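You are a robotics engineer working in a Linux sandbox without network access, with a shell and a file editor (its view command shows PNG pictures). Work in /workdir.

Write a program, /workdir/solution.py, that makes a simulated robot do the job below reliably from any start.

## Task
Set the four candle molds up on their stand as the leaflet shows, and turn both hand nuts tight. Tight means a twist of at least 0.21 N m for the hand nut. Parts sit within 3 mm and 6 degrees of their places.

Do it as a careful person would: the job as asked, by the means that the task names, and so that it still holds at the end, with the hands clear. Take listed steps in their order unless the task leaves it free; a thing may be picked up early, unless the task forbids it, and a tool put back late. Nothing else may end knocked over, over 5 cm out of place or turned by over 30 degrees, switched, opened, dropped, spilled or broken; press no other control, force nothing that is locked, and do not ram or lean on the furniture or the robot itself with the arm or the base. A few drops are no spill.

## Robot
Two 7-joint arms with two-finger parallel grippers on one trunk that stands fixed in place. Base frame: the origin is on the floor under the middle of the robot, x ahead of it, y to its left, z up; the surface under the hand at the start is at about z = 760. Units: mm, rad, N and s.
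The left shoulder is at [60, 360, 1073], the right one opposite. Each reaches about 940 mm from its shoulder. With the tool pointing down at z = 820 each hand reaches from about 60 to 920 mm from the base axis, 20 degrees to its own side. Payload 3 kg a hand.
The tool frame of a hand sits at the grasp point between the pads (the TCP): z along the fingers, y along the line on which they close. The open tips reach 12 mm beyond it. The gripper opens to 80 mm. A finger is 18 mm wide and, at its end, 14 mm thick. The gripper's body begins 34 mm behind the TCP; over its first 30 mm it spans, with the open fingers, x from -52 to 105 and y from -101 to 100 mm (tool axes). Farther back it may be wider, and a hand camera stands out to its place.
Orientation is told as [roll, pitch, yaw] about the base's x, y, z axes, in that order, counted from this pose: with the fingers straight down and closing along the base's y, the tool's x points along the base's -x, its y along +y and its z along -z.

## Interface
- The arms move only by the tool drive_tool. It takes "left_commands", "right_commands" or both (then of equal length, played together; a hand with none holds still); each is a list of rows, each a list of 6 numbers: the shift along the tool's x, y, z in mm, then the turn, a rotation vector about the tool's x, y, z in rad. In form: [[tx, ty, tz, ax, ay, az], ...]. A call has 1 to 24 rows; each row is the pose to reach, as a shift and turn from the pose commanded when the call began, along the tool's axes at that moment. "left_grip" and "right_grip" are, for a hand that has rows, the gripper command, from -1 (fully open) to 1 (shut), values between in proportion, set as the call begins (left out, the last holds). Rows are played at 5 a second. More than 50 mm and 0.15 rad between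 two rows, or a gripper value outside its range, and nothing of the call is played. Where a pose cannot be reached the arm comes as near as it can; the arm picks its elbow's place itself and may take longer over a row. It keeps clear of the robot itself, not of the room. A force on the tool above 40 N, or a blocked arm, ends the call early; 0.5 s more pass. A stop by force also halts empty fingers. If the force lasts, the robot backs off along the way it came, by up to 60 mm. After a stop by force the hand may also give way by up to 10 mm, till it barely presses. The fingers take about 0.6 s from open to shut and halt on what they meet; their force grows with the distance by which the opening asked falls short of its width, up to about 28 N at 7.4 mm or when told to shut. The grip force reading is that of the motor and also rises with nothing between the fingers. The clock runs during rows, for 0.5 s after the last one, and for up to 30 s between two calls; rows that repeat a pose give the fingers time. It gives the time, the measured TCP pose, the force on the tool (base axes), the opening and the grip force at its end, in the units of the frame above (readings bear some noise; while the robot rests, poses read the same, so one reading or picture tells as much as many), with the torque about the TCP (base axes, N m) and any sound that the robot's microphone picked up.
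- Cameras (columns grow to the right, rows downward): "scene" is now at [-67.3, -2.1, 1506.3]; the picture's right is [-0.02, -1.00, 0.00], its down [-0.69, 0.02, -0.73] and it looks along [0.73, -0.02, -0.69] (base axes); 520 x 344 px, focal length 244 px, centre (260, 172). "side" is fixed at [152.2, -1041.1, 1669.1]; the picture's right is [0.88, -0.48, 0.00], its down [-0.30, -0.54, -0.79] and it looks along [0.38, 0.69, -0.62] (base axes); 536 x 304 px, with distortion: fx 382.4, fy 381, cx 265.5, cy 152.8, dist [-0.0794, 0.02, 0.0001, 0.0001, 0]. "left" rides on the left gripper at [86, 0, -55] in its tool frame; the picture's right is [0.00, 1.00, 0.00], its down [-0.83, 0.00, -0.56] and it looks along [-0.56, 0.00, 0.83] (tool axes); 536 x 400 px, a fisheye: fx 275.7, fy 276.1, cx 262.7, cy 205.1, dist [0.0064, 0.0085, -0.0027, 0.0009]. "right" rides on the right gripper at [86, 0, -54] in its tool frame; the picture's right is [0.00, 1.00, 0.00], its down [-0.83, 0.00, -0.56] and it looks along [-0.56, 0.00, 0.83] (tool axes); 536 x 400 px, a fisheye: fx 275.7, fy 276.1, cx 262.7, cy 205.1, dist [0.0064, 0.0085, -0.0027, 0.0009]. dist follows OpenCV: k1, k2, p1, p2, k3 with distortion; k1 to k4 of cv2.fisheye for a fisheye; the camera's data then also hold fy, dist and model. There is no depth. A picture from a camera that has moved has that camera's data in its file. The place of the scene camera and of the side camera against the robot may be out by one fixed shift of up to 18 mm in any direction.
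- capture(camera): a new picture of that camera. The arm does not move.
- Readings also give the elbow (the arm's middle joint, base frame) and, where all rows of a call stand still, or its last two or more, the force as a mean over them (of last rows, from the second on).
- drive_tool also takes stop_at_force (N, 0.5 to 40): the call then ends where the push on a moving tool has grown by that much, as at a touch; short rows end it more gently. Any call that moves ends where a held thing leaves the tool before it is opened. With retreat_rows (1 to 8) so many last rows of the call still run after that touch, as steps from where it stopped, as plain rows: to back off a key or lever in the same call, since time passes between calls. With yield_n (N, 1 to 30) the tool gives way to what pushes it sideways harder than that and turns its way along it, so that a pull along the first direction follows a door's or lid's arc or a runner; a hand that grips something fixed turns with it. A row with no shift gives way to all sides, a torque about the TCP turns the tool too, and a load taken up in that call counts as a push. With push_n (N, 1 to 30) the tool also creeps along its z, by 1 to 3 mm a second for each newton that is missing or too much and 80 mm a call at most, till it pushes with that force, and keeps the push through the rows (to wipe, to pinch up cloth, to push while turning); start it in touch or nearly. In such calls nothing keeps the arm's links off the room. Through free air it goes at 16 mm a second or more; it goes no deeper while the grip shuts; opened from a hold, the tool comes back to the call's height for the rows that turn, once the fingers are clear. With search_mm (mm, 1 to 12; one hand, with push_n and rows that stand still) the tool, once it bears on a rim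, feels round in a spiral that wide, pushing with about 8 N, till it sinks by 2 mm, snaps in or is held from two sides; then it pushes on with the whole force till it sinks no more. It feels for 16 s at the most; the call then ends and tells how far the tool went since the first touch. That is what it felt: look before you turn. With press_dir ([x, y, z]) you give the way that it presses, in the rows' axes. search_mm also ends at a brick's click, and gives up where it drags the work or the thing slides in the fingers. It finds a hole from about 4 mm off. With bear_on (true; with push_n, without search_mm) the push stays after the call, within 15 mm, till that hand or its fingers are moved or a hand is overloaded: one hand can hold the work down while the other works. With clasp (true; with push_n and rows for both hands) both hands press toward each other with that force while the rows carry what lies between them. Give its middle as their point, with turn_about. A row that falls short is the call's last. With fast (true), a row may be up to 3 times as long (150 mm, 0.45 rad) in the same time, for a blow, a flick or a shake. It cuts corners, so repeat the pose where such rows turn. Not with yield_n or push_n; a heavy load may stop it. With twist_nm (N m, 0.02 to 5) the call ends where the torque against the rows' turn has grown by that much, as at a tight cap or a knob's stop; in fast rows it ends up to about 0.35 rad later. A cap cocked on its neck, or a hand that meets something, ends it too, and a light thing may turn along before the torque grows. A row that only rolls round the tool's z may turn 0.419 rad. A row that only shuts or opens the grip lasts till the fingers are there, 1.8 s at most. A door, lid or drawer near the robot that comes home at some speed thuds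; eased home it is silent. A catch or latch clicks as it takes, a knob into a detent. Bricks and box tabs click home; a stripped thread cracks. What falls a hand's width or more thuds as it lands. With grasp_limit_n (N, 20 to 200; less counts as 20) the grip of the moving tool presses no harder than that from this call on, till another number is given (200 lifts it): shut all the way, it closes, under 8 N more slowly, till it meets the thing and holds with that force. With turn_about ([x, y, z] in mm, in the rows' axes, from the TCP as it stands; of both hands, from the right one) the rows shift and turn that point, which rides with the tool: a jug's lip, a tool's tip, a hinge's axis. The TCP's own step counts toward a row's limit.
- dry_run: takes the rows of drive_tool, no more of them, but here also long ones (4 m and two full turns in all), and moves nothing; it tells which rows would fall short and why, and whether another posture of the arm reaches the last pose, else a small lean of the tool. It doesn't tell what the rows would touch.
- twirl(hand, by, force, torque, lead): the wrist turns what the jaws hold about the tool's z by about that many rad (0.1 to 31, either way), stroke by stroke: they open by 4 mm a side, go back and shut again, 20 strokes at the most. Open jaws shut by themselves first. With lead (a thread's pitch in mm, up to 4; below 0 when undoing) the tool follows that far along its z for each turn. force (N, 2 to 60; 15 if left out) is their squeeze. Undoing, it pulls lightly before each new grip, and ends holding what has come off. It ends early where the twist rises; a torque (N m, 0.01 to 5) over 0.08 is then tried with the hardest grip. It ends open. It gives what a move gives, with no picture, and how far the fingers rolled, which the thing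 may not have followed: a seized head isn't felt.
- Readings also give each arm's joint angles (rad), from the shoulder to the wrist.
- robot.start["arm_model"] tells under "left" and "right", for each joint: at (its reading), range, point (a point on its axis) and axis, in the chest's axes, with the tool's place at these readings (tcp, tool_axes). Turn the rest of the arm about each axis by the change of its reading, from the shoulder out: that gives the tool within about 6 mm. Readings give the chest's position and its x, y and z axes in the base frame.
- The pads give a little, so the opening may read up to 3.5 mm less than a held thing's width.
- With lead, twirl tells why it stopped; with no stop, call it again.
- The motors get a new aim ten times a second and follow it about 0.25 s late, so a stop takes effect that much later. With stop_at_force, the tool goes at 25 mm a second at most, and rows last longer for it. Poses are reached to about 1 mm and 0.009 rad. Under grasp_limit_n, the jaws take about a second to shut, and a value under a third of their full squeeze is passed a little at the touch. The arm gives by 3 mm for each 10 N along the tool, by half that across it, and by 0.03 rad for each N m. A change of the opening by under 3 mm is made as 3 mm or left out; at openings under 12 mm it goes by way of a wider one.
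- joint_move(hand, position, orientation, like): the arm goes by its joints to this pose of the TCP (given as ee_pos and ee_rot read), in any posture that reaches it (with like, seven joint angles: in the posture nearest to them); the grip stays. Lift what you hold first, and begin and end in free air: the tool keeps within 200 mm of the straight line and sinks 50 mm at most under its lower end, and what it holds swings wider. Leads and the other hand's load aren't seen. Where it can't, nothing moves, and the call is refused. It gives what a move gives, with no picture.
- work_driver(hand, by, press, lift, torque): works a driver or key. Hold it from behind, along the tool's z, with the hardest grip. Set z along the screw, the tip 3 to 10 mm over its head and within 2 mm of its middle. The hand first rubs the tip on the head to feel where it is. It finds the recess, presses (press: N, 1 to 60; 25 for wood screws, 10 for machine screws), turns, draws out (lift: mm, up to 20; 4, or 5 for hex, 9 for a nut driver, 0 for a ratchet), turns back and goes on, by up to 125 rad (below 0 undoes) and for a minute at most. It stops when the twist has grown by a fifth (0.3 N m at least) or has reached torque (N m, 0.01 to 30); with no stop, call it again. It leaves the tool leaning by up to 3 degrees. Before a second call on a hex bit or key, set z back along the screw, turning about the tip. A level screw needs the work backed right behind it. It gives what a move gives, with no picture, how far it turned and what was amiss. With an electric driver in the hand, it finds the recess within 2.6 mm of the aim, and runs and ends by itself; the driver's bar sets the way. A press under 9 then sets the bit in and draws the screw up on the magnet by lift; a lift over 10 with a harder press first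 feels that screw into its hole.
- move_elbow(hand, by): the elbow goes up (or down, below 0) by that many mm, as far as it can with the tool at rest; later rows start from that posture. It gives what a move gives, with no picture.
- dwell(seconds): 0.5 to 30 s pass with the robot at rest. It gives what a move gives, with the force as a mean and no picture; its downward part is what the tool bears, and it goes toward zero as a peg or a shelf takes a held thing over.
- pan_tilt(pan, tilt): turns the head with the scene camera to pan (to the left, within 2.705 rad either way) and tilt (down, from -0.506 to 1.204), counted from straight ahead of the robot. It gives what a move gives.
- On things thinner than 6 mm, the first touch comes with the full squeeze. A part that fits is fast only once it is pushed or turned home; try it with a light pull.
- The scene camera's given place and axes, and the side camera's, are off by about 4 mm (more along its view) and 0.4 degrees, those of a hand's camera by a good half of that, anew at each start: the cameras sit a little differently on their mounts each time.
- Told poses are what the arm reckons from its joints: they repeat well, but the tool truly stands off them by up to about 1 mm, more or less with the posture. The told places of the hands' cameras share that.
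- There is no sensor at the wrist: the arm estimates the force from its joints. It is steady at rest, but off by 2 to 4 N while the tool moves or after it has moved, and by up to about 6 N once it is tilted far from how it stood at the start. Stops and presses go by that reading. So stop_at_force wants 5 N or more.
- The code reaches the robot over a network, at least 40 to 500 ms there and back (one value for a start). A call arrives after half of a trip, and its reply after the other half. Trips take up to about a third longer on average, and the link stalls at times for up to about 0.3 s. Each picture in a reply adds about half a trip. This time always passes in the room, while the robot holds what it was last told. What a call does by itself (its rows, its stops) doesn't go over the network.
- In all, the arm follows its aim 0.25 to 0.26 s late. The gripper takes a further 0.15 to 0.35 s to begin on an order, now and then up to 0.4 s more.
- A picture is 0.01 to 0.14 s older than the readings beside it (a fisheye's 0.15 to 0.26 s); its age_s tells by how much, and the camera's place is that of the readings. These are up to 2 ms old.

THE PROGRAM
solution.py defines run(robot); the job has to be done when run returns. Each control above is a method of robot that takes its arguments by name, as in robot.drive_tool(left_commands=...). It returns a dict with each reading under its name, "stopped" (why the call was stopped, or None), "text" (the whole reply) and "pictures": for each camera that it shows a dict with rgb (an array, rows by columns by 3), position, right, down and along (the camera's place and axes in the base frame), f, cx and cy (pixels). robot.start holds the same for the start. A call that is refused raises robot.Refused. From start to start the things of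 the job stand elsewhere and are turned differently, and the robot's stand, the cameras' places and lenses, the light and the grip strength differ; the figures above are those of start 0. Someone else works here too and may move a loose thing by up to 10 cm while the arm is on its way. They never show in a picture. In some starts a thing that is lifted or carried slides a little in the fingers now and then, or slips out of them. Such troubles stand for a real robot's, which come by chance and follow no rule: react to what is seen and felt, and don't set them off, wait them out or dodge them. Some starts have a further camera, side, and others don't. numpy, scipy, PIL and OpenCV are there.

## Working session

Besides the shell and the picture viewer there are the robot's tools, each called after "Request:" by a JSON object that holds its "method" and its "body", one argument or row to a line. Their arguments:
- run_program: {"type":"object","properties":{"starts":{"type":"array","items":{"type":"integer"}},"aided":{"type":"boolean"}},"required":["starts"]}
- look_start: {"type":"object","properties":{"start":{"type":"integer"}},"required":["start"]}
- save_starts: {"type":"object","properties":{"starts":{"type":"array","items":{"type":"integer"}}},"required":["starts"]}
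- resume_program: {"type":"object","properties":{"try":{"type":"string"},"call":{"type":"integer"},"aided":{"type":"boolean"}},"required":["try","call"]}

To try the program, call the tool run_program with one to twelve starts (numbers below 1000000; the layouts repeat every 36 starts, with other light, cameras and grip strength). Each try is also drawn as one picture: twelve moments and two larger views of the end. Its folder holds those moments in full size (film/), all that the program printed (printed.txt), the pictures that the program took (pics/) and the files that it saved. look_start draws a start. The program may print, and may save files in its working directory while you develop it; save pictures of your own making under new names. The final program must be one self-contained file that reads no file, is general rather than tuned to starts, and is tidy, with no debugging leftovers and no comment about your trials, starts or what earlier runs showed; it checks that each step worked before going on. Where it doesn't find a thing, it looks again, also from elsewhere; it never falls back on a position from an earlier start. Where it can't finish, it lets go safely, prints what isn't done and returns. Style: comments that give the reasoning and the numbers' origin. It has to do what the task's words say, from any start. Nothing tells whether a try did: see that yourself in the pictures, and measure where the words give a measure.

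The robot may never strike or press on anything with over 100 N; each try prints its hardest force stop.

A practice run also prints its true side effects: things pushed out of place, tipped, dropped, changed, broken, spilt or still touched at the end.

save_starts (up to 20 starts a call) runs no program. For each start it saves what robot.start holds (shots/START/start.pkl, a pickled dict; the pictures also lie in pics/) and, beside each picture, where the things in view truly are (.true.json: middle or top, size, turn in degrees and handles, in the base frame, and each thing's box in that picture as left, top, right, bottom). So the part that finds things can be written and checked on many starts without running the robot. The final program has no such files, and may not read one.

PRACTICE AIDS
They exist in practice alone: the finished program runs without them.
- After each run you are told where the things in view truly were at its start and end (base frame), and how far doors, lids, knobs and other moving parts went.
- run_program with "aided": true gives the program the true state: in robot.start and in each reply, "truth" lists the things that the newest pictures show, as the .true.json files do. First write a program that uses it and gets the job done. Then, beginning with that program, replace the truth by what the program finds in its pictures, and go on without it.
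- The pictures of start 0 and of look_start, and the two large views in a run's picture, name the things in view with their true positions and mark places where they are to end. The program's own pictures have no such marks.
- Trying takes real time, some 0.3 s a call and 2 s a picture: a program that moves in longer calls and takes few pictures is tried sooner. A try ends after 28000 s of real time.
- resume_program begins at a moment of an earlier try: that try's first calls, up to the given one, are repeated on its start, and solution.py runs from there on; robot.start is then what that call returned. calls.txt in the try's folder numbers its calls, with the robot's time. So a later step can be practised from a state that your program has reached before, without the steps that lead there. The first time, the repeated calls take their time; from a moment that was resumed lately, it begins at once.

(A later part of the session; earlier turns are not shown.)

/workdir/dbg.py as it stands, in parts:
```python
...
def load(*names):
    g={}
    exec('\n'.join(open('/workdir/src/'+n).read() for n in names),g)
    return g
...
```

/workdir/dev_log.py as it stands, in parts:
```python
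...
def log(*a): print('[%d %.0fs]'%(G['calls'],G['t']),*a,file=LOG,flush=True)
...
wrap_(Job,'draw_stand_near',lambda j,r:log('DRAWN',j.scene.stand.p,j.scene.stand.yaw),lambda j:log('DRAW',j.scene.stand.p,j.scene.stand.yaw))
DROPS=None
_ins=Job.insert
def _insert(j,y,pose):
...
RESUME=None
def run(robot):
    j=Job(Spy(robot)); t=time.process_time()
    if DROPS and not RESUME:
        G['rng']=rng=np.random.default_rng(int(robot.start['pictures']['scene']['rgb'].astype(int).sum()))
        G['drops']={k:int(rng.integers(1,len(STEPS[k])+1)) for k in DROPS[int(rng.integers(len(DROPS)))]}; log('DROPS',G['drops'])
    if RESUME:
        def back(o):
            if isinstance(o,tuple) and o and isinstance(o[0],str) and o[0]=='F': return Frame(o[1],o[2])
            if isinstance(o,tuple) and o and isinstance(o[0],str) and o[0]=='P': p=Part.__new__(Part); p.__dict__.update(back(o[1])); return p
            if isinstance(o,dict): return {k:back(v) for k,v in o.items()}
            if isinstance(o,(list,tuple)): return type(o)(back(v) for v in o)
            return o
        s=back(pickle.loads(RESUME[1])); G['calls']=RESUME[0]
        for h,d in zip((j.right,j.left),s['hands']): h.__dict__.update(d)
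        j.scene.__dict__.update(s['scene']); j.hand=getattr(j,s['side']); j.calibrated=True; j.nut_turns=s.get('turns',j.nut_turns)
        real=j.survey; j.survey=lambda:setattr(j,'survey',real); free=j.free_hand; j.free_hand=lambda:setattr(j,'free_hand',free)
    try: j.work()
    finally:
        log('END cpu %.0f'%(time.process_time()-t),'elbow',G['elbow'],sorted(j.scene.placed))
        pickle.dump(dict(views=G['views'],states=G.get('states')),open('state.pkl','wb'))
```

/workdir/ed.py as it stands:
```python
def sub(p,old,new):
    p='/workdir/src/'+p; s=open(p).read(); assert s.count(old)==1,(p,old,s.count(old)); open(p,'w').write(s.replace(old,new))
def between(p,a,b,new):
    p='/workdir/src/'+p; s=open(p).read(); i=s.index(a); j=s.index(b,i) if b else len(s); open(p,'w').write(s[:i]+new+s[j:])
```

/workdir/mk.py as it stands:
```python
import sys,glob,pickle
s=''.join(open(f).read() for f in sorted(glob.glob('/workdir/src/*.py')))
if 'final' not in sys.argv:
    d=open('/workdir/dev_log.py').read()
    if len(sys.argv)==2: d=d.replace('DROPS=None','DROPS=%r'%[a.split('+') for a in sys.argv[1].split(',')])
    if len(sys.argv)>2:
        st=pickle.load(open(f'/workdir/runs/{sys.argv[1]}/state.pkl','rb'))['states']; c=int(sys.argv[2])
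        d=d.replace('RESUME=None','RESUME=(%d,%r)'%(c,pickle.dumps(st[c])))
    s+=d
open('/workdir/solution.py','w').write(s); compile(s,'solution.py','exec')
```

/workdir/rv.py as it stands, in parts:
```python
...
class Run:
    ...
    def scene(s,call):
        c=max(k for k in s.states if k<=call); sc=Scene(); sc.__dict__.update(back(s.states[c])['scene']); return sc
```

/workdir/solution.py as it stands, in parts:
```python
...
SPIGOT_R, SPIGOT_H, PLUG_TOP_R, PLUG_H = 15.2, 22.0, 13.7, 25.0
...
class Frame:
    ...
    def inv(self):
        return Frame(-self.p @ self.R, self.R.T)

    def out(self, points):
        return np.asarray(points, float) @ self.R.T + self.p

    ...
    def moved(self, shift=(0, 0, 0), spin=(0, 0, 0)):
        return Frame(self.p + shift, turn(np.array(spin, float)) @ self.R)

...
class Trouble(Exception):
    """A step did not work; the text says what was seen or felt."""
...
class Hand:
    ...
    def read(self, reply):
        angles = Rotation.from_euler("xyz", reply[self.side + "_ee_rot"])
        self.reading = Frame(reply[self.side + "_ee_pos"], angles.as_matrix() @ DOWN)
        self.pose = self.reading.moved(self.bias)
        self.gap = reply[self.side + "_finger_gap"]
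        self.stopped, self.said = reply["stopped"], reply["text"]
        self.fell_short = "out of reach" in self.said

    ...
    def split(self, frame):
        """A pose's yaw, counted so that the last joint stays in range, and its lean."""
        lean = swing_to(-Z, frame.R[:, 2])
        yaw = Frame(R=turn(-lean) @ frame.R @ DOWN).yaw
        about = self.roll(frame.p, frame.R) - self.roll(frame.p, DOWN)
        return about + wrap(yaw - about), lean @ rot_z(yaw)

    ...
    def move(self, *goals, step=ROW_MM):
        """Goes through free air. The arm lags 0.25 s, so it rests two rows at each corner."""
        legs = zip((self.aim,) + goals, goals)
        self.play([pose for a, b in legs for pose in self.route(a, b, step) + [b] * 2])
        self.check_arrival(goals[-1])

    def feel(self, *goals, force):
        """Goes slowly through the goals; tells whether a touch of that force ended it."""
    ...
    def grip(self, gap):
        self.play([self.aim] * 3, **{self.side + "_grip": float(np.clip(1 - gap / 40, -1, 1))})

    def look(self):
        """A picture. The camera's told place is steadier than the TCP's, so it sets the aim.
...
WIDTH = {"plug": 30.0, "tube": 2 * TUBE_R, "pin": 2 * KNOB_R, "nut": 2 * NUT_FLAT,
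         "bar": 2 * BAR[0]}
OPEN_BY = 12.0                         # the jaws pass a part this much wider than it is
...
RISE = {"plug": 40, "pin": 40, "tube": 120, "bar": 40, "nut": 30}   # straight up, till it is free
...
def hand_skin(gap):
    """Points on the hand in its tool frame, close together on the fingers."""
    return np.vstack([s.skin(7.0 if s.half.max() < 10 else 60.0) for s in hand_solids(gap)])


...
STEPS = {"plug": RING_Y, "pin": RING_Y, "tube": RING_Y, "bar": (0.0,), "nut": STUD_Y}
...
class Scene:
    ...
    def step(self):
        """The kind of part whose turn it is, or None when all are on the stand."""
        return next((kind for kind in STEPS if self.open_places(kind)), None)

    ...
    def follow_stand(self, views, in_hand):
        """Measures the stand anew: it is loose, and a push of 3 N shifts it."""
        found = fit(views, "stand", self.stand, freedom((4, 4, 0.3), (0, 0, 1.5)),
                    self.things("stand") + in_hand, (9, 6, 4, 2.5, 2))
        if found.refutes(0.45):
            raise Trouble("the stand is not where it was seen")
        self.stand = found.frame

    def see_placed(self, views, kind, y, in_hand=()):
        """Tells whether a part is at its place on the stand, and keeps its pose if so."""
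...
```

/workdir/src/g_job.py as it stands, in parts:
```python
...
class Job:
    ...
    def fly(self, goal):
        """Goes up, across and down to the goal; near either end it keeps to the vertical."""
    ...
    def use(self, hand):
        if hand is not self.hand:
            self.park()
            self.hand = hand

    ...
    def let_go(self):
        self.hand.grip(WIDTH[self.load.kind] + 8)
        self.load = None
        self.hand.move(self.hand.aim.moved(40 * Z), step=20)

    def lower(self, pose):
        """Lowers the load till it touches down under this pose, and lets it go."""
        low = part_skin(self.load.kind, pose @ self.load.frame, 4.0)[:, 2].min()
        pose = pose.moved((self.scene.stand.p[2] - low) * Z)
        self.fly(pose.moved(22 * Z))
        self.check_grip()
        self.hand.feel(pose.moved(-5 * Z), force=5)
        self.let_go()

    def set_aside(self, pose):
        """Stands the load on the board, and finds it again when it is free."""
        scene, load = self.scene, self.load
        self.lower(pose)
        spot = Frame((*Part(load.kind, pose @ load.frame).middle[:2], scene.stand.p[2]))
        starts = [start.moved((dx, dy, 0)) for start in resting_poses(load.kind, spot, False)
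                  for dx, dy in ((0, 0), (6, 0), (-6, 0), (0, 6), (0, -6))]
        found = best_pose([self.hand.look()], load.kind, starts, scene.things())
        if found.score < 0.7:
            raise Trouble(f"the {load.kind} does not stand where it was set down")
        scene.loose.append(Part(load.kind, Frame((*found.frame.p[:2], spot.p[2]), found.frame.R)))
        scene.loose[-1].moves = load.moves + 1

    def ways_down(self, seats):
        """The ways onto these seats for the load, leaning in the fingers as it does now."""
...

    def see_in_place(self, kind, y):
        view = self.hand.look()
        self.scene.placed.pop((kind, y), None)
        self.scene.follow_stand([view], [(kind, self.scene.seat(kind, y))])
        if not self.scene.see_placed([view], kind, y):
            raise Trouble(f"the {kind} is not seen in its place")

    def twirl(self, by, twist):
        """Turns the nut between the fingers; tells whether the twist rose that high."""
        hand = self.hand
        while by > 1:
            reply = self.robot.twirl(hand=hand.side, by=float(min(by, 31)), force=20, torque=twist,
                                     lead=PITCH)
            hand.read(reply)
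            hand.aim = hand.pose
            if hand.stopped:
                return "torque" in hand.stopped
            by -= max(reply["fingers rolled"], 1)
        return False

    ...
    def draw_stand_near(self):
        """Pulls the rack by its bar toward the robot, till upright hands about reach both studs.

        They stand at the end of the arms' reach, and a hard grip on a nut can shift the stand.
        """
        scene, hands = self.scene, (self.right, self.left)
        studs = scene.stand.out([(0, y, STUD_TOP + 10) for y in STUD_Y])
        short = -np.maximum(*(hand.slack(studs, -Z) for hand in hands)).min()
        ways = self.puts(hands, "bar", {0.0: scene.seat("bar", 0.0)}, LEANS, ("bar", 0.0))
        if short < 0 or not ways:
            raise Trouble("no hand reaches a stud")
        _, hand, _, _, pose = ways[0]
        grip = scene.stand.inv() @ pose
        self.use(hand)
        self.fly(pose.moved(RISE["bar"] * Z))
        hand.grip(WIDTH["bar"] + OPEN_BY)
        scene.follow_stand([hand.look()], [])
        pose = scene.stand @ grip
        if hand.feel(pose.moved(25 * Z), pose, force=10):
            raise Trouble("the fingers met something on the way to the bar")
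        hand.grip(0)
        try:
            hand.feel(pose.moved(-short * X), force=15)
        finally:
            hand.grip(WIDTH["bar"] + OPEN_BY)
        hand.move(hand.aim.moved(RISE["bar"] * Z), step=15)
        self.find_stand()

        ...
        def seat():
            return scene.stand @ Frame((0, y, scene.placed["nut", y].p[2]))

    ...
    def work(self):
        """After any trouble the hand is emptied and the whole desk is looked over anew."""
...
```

```bash
cd /workdir && python3 - <<'EOF'
from ed import *
between('g_job.py','''        grip = scene.stand.inv() @ pose
        self.use(hand)''','''        finally:''','''        grip = scene.seat("bar", 0.0).inv() @ pose
        self.use(hand)
        self.fly(pose.moved(RISE["bar"] * Z))
        hand.grip(WIDTH["bar"] + OPEN_BY)
        self.see_in_place("bar", 0.0)
        pose = scene.stand @ scene.placed["bar", 0.0] @ grip
        if hand.feel(pose.moved(25 * Z), pose, force=10):
            raise Trouble("the fingers met something on the way to the bar")
        hand.grip(0)
        try:      # 2 mm of lift keeps the stand from wedging under the hand as it tips
            hand.feel(pose.moved(2 * Z), pose.moved(2 * Z - short * X), force=15)
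''')
s=open('dev_log.py').read()
s=s.replace("""        for h,d in zip((j.right,j.left),s['hands']): h.__dict__.update(d)
""","""        for h,d in zip((j.right,j.left),s['hands']):
            h.__dict__.update(d)
            if RESUME[2]: h.read(robot.start); h.aim=h.pose
""").replace("        real=j.survey; j.survey","        if not RESUME[2]: real=j.survey; j.survey")
s=s.replace("DROPS=None\n","""_ws=Job.ways_to_stud
def _ways(j,y):
    if G.get('drops',{}).pop('draw',None): return []
    return _ws(j,y)
Job.ways_to_stud=_ways
STOP=None
_step=Job.do_next
def _next(j):
    if STOP and j.scene.step()==STOP: j.nut_turns=[]; return
    _step(j)
Job.do_next=_next
DROPS=None
""",1).replace("len(STEPS[k])+1","len(STEPS.get(k,[0]))+1")
open('dev_log.py','w').write(s)
open('mk.py','w').write('''# mk.py [final | DROPS | RUN CALL [STATECALL]]; env STOP=kind ends a dev run at that step
import sys,glob,pickle,os
s=''.join(open(f).read() for f in sorted(glob.glob('/workdir/src/*.py')))
if 'final' not in sys.argv:
    d=open('/workdir/dev_log.py').read().replace('STOP=None','STOP=%r'%os.environ.get('STOP'))
    if len(sys.argv)==2: d=d.replace('DROPS=None','DROPS=%r'%[a.split('+') for a in sys.argv[1].split(',')])
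    if len(sys.argv)>2:
        st=pickle.load(open(f'/workdir/runs/{sys.argv[1]}/state.pkl','rb'))['states']; c=int(sys.argv[2])
        d=d.replace('RESUME=None','RESUME=(%d,%r,%r)'%(c,pickle.dumps(st[int(sys.argv[-1])]),len(sys.argv)>3))
    s+=d
open('/workdir/solution.py','w').write(s); compile(s,'solution.py','exec')
''')
EOF
STOP=pin python3 mk.py 022_start145 48 28 && echo built
```

```text
built
```

Request:
{"method": "resume_program", "body": {
  "try": "022_start145",
  "call": 48,
  "aided": true
}}

```text
start 145: the program ran to its end; ended at 469 s after 166 calls; force stops 0; side effects: none; picture: runs/027_start145/film.png
truly, at the start (base frame, mm): mold plug middle [720.0, 55.0, 784.0], turned -90.0 degrees; wick pin middle [860.0, -373.0, 837.0], turned -90.0 degrees; mold tube middle [872.0, 183.0, 812.0], turned 129.0 degrees; mold plug middle [720.0, 130.0, 784.0], turned -90.0 degrees; wick pin middle [858.0, -428.0, 837.0], turned -90.0 degrees; mold tube middle [788.0, 45.0, 812.0], turned -11.0 degrees; mold plug middle [578.0, -40.0, 784.0], turned -146.0 degrees; wick pin middle [812.0, -373.0, 837.0], turned -90.0 degrees; mold tube middle [806.0, 119.0, 812.0], turned -64.0 degrees; mold plug middle [601.0, 63.0, 784.0], turned 160.0 degrees; wick pin middle [811.0, -428.0, 837.0], turned -90.0 degrees; mold tube middle [763.0, 197.0, 812.0], turned 36.0 degrees; clamp bar middle [670.0, -160.0, 789.0], turned -90.0 degrees; hand nut middle [649.0, -369.0, 780.0], turned -82.0 degrees; hand nut middle [712.0, -503.0, 780.0], turned -41.0 degrees; teal t-shirt middle [691.0, 489.0, 791.0], its own corners (two of the hem, then the upper outer ends) [[659.0, 478.0, 769.0], [685.0, 471.0, 761.0], [749.0, 403.0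, 761.0], [664.0, 589.0, 762.0]], the middle of its top edge [735.0, 506.0, 762.0], 21% lying open
truly, at the end (base frame, mm): mold plug middle [801.0, -192.0, 805.0], turned -161.0 degrees; wick pin middle [862.0, -373.0, 837.0], turned -90.0 degrees; mold tube middle [872.0, 183.0, 812.0], turned 129.0 degrees; mold plug middle [800.0, -64.0, 805.0], turned -71.0 degrees; wick pin middle [857.0, -428.0, 837.0], turned -90.0 degrees; mold tube middle [788.0, 45.0, 812.0], turned -11.0 degrees; mold plug middle [801.0, -128.0, 804.0], turned -166.0 degrees; wick pin middle [812.0, -373.0, 837.0], turned -90.0 degrees; mold tube middle [806.0, 119.0, 812.0], turned -64.0 degrees; mold plug middle [800.0, -256.0, 807.0], turned 137.0 degrees; wick pin middle [813.0, -428.0, 837.0], turned -90.0 degrees; mold tube middle [763.0, 197.0, 812.0], turned 36.0 degrees; clamp bar middle [670.0, -160.0, 789.0], turned -90.0 degrees; hand nut middle [649.0, -369.0, 780.0], turned -82.0 degrees; hand nut middle [712.0, -503.0, 780.0], turned -41.0 degrees; teal t-shirt middle [691.0, 489.0, 791.0], its own corners (two of the hem, then the upper outer ends) [[659.0, 478.0, 769.0], [685.0, 471.0, 761.0], [749.0, 403.0, 761.0], [664.0, 589.0, 762.0]], the middle of its top edge [735.0, 506.0, 762.0], 21% lying open
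Looking again: the plug is not seen in its place
Not done: 4 pin(s) not in place, 4 tube(s) not in place, 1 bar(s) not in place, 2 nut(s) not in place
```

```bash
cd /workdir && cut -c1-200 runs/027_start145/log.txt | grep -v "follow\|   stand" | head -50
```

```text
[76 146s]    placed plug 96.0 False [ 1.5 -0.8 -0.5] 0.38/196 
[76 146s]    placed plug 32.0 False [-0.3 -0.3 -2.4] 0.31/211 
[76 146s]    placed plug -32.0 False [0.9 0.9 1. ] 0.62/216 
[76 146s]    placed plug -96.0 False [-0.7  0.2 -0.3] 0.37/213 
[84 187s]  inspect tube [805.4 119.2 812.2] 0 False 0.77/387
[93 210s]  inspect plug [588.7 220.5 779.7] 134 False 0.30/285
[103 247s]  inspect plug [ 665.4 -297.3  789.9] 65 True 0.34/161
[112 272s]  inspect plug [679.8 -14.9 791.6] 135 True 0.50/108
[112 272s]    stuck? plug 96.0 0.71/184
[112 272s]    stuck? plug 32.0 0.62/225
[112 272s]    stuck? plug -32.0 0.94/298
[112 272s] SURVEY board [ 739.4 -160.2  760.2] block [ 833.9 -402.6  773.7] pin(810,-427,838|2) pin(810,-372,838|2) pin(856,-427,838|3) pin(860,-373,838|2) tube(871,182,813|0) tube(762,196,812|0) tube
[112 272s] MOVE plug right [577.9 -39.5 784.2] -> 32.0 cost 0.0 yaw 80->60 lean -0
[119 296s]    feel 10 False off [ 0.5  0.3 -0.2] gap 42.0 
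[124 302s]    load [ 0.8  0.4 27.2] 0.24/96 [ 798.6 -128.7  939.2] err [-1.4  0.4  1.7] tilt 0.3/0
[127 307s]    feel 6 True off [0.2 0.  4.7] gap 26.6 stopped in row 6 (right hand): the force on the tool changed
[130 310s]    placed plug 32.0 True [0.6 0.3 0.2] 0.95/75 err [-0.6  0.9  1.7] tilt 0.0/0
[130 310s] MOVE plug right [ 799.8 -191.   809.1] -> -96.0 cost 2.0 yaw 60->60 lean -8
[136 325s]    feel 10 False off [-0.1  0.8  0.4] gap 41.8 
[141 331s]    load [-5.2 -0.1 31.3] 0.09/111 [ 800.4 -253.7  937.2] err [-0.8  0.9  1.7] tilt 1.8/6
[144 336s]    feel 6 True off [ 0.1 -0.   8. ] gap 26.6 stopped in row 5 (right hand): the force on the tool changed
[145 337s]    feel 12 True off [-0.2 -0.4 11.2] gap 26.6 stopped in row 3 (right hand): the force on the tool changed
[147 340s]    feel 18 True off [1.3 0.1 9.1] gap 26.6 
[150 343s]    placed plug -96.0 False [0.2 0.7 0.7] 0.63/78 
[150 343s] PRINT Looking again: the plug is not seen in its place
[177 387s]    placed plug 96.0 False [ 1.  -0.2 -0.5] 0.28/202 
[177 387s]    placed plug -32.0 False [-0.2  0.4 -2.5] 0.28/199 
[177 387s]    placed plug -96.0 True [0.4 0.4 1.9] 0.80/217 err [-0.8  0.3  0.5] tilt 0.0/8
[177 387s] SURVEY board [ 739.4 -160.2  760.2] block [ 833.9 -402.6  773.7] pin(811,-427,838|3) pin(811,-373,838|3) pin(856,-428,838|3) pin(860,-373,838|2) tube(762,196,813|0) tube(787,45,812|0) tube(
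[177 387s] MOVE plug right [720.1  55.2 785.5] -> -32.0 cost 5.3 yaw 160->90 lean -15
[184 419s]    feel 10 False off [ 0.2  0.2 -0. ] gap 42.0 
[189 427s]    load [-7.   0.3 29.1] 0.29/98 [ 800.1 -191.2  939.1] err [-0.9  0.8  1.6] tilt 0.1/0
[192 432s]    feel 6 True off [ 0.5 -0.   4.2] gap 27.1 stopped in row 6 (right hand): the force on the tool changed
[195 434s]    placed plug -32.0 True [0.6 0.6 0.4] 0.95/82 err [-1.3  1.2  0.7] tilt 0.0/0
[195 434s] MOVE plug right [720.3 129.8 785.7] -> 96.0 cost 5.8 yaw -170->-150 lean -15
[201 448s]    feel 10 False off [-0.1 -0.1 -0. ] gap 42.0 
[206 455s]    load [-7.   0.2 28.8] 0.13/102 [799.1 -63.4 939.2] err [-0.9 -0.3  1.7] tilt 0.3/0
[209 459s]    feel 6 True off [0.4 0.8 4.7] gap 26.8 stopped in row 6 (right hand): the force on the tool changed
[212 462s]    placed plug 96.0 True [-0.1 -0.  -0.1] 0.94/82 err [-0.9 -0.3  0.1] tilt 0.0/0
[214 469s] PRINT Not done: 4 pin(s) not in place, 4 tube(s) not in place, 1 bar(s) not in place, 2 nut(s) not in place
[214 469s] END cpu 82 elbow 360.0 [('plug', -96.0), ('plug', -32.0), ('plug', 32.0), ('plug', 96.0)]
```

```bash
cd /workdir && python3 - <<'EOF'
from ed import *
sub('g_job.py','''        self.let_go()
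        self.see_in_place(kind, y)
''','''        self.let_go()
        if kind == "plug" and not self.in_place(kind, y):
            self.press_home(y)
        self.check_place(kind, y)

    def press_home(self, y):
        """Presses a plug that sits cocked in its ring down with the shut fingertips."""
        hand, start, skin = self.hand, self.hand.aim, hand_skin(0)
        tips = start.out(skin[skin[:, 2] > 11])
        edge = tips[tips[:, 2] < tips[:, 2].min() + 1].mean(0)
        pose = start.moved(self.scene.seat("plug", y).out(PLUG_H * Z) - edge)
        hand.grip(0)
        hand.feel(pose.moved(15 * Z), pose.moved(-8 * Z), force=15)
        hand.move(start, step=15)
        hand.grip(WIDTH["plug"] + OPEN_BY)
''')
between('g_job.py','    def see_in_place(self','    def twirl(','''    def in_place(self, kind, y):
        view = self.hand.look()
        self.scene.placed.pop((kind, y), None)
        self.scene.follow_stand([view], [(kind, self.scene.seat(kind, y))])
        return self.scene.see_placed([view], kind, y)

    def check_place(self, kind, y):
        if not self.in_place(kind, y):
            raise Trouble(f"the {kind} is not seen in its place")

''')
s=open('src/g_job.py').read().replace('self.see_in_place(','self.check_place('); open('src/g_job.py','w').write(s)
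s=open('dev_log.py').read()
s=s.replace("    try: j.work()\n","""    if RESUME and RESUME[2]=='press':
        j.hand.look(); log(j.in_place('plug',-32.)); j.press_home(-32.); log(j.in_place('plug',-32.)); return
    try: j.work()
""")
open('dev_log.py','w').write(s)
EOF
STOP=pin python3 mk.py 022_start145 48 28 && python3 - <<'EOF'
import re
s=open('/workdir/solution.py').read()
s2=re.sub(r"(?m)^(RESUME=\(48,.*),True\)$",lambda m:m[1]+",'press')",s); assert s2!=s; open('/workdir/solution.py','w').write(s2)
EOF
```

```text
(no output)
```

Request:
{"method": "resume_program", "body": {
  "try": "022_start145",
  "call": 48,
  "aided": true
}}

```text
start 145: the program crashed; ended at 129 s after 8 calls; force stops 0; side effects: none; picture: runs/028_start145/film.png
truly, at the start (base frame, mm): mold plug middle [720.0, 55.0, 784.0], turned -90.0 degrees; wick pin middle [860.0, -373.0, 837.0], turned -90.0 degrees; mold tube middle [872.0, 183.0, 812.0], turned 129.0 degrees; mold plug middle [720.0, 130.0, 784.0], turned -90.0 degrees; wick pin middle [858.0, -428.0, 837.0], turned -90.0 degrees; mold tube middle [788.0, 45.0, 812.0], turned -11.0 degrees; mold plug middle [578.0, -40.0, 784.0], turned -146.0 degrees; wick pin middle [812.0, -373.0, 837.0], turned -90.0 degrees; mold tube middle [806.0, 119.0, 812.0], turned -64.0 degrees; mold plug middle [601.0, 63.0, 784.0], turned 160.0 degrees; wick pin middle [811.0, -428.0, 837.0], turned -90.0 degrees; mold tube middle [763.0, 197.0, 812.0], turned 36.0 degrees; clamp bar middle [670.0, -160.0, 789.0], turned -90.0 degrees; hand nut middle [649.0, -369.0, 780.0], turned -82.0 degrees; hand nut middle [712.0, -503.0, 780.0], turned -41.0 degrees; teal t-shirt middle [691.0, 489.0, 791.0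], its own corners (two of the hem, then the upper outer ends) [[659.0, 478.0, 769.0], [685.0, 471.0, 761.0], [749.0, 403.0, 761.0], [664.0, 589.0, 762.0]], the middle of its top edge [735.0, 506.0, 762.0], 21% lying open
truly, at the end (base frame, mm): mold plug middle [720.0, 55.0, 784.0], turned -90.0 degrees; wick pin middle [862.0, -373.0, 837.0], turned -90.0 degrees; mold tube middle [872.0, 183.0, 812.0], turned 129.0 degrees; mold plug middle [720.0, 130.0, 784.0], turned -90.0 degrees; wick pin middle [858.0, -428.0, 837.0], turned -90.0 degrees; mold tube middle [788.0, 45.0, 812.0], turned -11.0 degrees; mold plug middle [578.0, -40.0, 784.0], turned -146.0 degrees; wick pin middle [812.0, -373.0, 837.0], turned -90.0 degrees; mold tube middle [806.0, 119.0, 812.0], turned -64.0 degrees; mold plug middle [801.0, -191.0, 808.0], turned 139.0 degrees; wick pin middle [812.0, -428.0, 837.0], turned -90.0 degrees; mold tube middle [763.0, 197.0, 812.0], turned 36.0 degrees; clamp bar middle [670.0, -160.0, 789.0], turned -90.0 degrees; hand nut middle [649.0, -369.0, 780.0], turned -82.0 degrees; hand nut middle [712.0, -503.0, 780.0], turned -41.0 degrees; mold stand middle [800.0, -160.0, 841.0], turned -90.0 degrees
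Traceback (most recent call last):
  File "solution.py", line 1839, in run
    j.hand.look(); log(j.in_place('plug',-32.)); j.press_home(-32.); log(j.in_place('plug',-32.)); return
                                                 ~~~~~~~~~~~~^^^^^^
  File "solution.py", line 1558, in press_home
    hand.feel(pose.moved(15 * Z), pose.moved(-8 * Z), force=15)
    ~~~~~~~~~^^^^^^^^^^^^^^^^^^^^^^^^^^^^^^^^^^^^^^^^^^^^^^^^^^
  File "solution.py", line 1746, in g
    try: r=f(s,*a,**k)
           ~^^^^^^^^^^
  File "solution.py", line 594, in feel
    self.check_arrival(goals[-1])
    ~~~~~~~~~~~~~~~~~~^^^^^^^^^^^
  File "solution.py", line 579, in check_arrival
    raise Trouble(f"the {self.side} arm did not get to its goal: "
<run_path>.Trouble: the left arm did not get to its goal: it is out of reach
```

```bash
cd /workdir && cut -c1-200 runs/028_start145/log.txt | head -50
```

```text
[50 0s]    stand [ 799.  -157.5  773.3] -0.07 0.80/389
[50 0s]    placed plug -32.0 True [0.2 0.  0. ] 0.79/73 err [-1.8  1.5 -2.7] tilt 0.0/10
[50 0s] True
```

```bash
cd /workdir && sed -i "s/        j.hand.look(); log(j.in_place/        j.hand=j.right; j.hand.look(); log(j.in_place/" solution.py && python3 - <<'EOF'
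s=open('/workdir/dev_log.py').read()
i=s.index("    if RESUME and RESUME[2]=='press'"); j=s.index("    try: j.work()")
open('/workdir/dev_log.py','w').write(s[:i]+s[j:])
EOF
```

```text
(no output)
```

Request:
{"method": "resume_program", "body": {
  "try": "022_start145",
  "call": 48,
  "aided": true
}}

```text
start 145: the program ran to its end; ended at 109 s after 7 calls; force stops 1, the hardest at 40 N; side effects: none; picture: runs/029_start145/film.png
truly, at the start (base frame, mm): mold plug middle [720.0, 55.0, 784.0], turned -90.0 degrees; wick pin middle [860.0, -373.0, 837.0], turned -90.0 degrees; mold tube middle [872.0, 183.0, 812.0], turned 129.0 degrees; mold plug middle [720.0, 130.0, 784.0], turned -90.0 degrees; wick pin middle [858.0, -428.0, 837.0], turned -90.0 degrees; mold tube middle [788.0, 45.0, 812.0], turned -11.0 degrees; mold plug middle [578.0, -40.0, 784.0], turned -146.0 degrees; wick pin middle [812.0, -373.0, 837.0], turned -90.0 degrees; mold tube middle [806.0, 119.0, 812.0], turned -64.0 degrees; mold plug middle [601.0, 63.0, 784.0], turned 160.0 degrees; wick pin middle [811.0, -428.0, 837.0], turned -90.0 degrees; mold tube middle [763.0, 197.0, 812.0], turned 36.0 degrees; clamp bar middle [670.0, -160.0, 789.0], turned -90.0 degrees; hand nut middle [649.0, -369.0, 780.0], turned -82.0 degrees; hand nut middle [712.0, -503.0, 780.0], turned -41.0 degrees; teal t-shirt middle [691.0, 489.0, 791.0], its own corners (two of the hem, then the upper outer ends) [[659.0, 478.0, 769.0], [685.0, 471.0, 761.0], [749.0, 403.0, 761.0], [664.0, 589.0, 762.0]], the middle of its top edge [735.0, 506.0, 762.0], 21% lying open
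truly, at the end (base frame, mm): mold plug middle [720.0, 55.0, 784.0], turned -90.0 degrees; wick pin middle [862.0, -373.0, 837.0], turned -90.0 degrees; mold tube middle [872.0, 183.0, 812.0], turned 129.0 degrees; mold plug middle [720.0, 130.0, 784.0], turned -90.0 degrees; wick pin middle [858.0, -428.0, 837.0], turned -90.0 degrees; mold tube middle [788.0, 45.0, 812.0], turned -11.0 degrees; mold plug middle [578.0, -40.0, 784.0], turned -146.0 degrees; wick pin middle [812.0, -373.0, 837.0], turned -90.0 degrees; mold tube middle [806.0, 119.0, 812.0], turned -64.0 degrees; mold plug middle [801.0, -191.0, 804.0], turned 142.0 degrees; wick pin middle [812.0, -428.0, 837.0], turned -90.0 degrees; mold tube middle [763.0, 197.0, 812.0], turned 36.0 degrees; clamp bar middle [670.0, -160.0, 789.0], turned -90.0 degrees; hand nut middle [649.0, -369.0, 780.0], turned -82.0 degrees; hand nut middle [712.0, -503.0, 780.0], turned -41.0 degrees; mold stand middle [800.0, -160.0, 841.0], turned -90.0 degrees
```

```bash
cd /workdir && cut -c1-200 runs/029_start145/log.txt | head -50
```

```text
[50 0s]    stand [ 799.1 -159.5  773.2] -0.00 1.00/274
[50 0s]    placed plug -32.0 False [0.8 1.1 1.4] 0.49/77 
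[50 0s] False
[52 106s]    feel 15 True off [ 0.6 -0.   8.2] gap 9.9 stopped in row 11 (right hand): the force on the tool passed
[55 109s]    stand [ 799.1 -159.6  773.3] 0.01 1.00/279
[55 109s]    placed plug -32.0 True [0.4 0.8 0.7] 0.96/75 err [-1.4  0.3  2. ] tilt 0.0/0
[55 109s] True
```

```bash
cd /workdir && python3 - <<'EOF'
from ed import *
sub('g_job.py','hand.feel(pose.moved(15 * Z), pose.moved(-8 * Z), force=15)','hand.feel(pose.moved(15 * Z), pose.moved(-4 * Z), force=10)')
EOF
python3 mk.py plug+pin,plug+bar+draw,pin+draw,bar+draw && grep -n "^DROPS\|^STOP\|^RESUME" solution.py && cp -r src src_030
```

```text
1799:STOP=None
1805:DROPS=[['plug', 'pin'], ['plug', 'bar', 'draw'], ['pin', 'draw'], ['bar', 'draw']]
1819:RESUME=None
```

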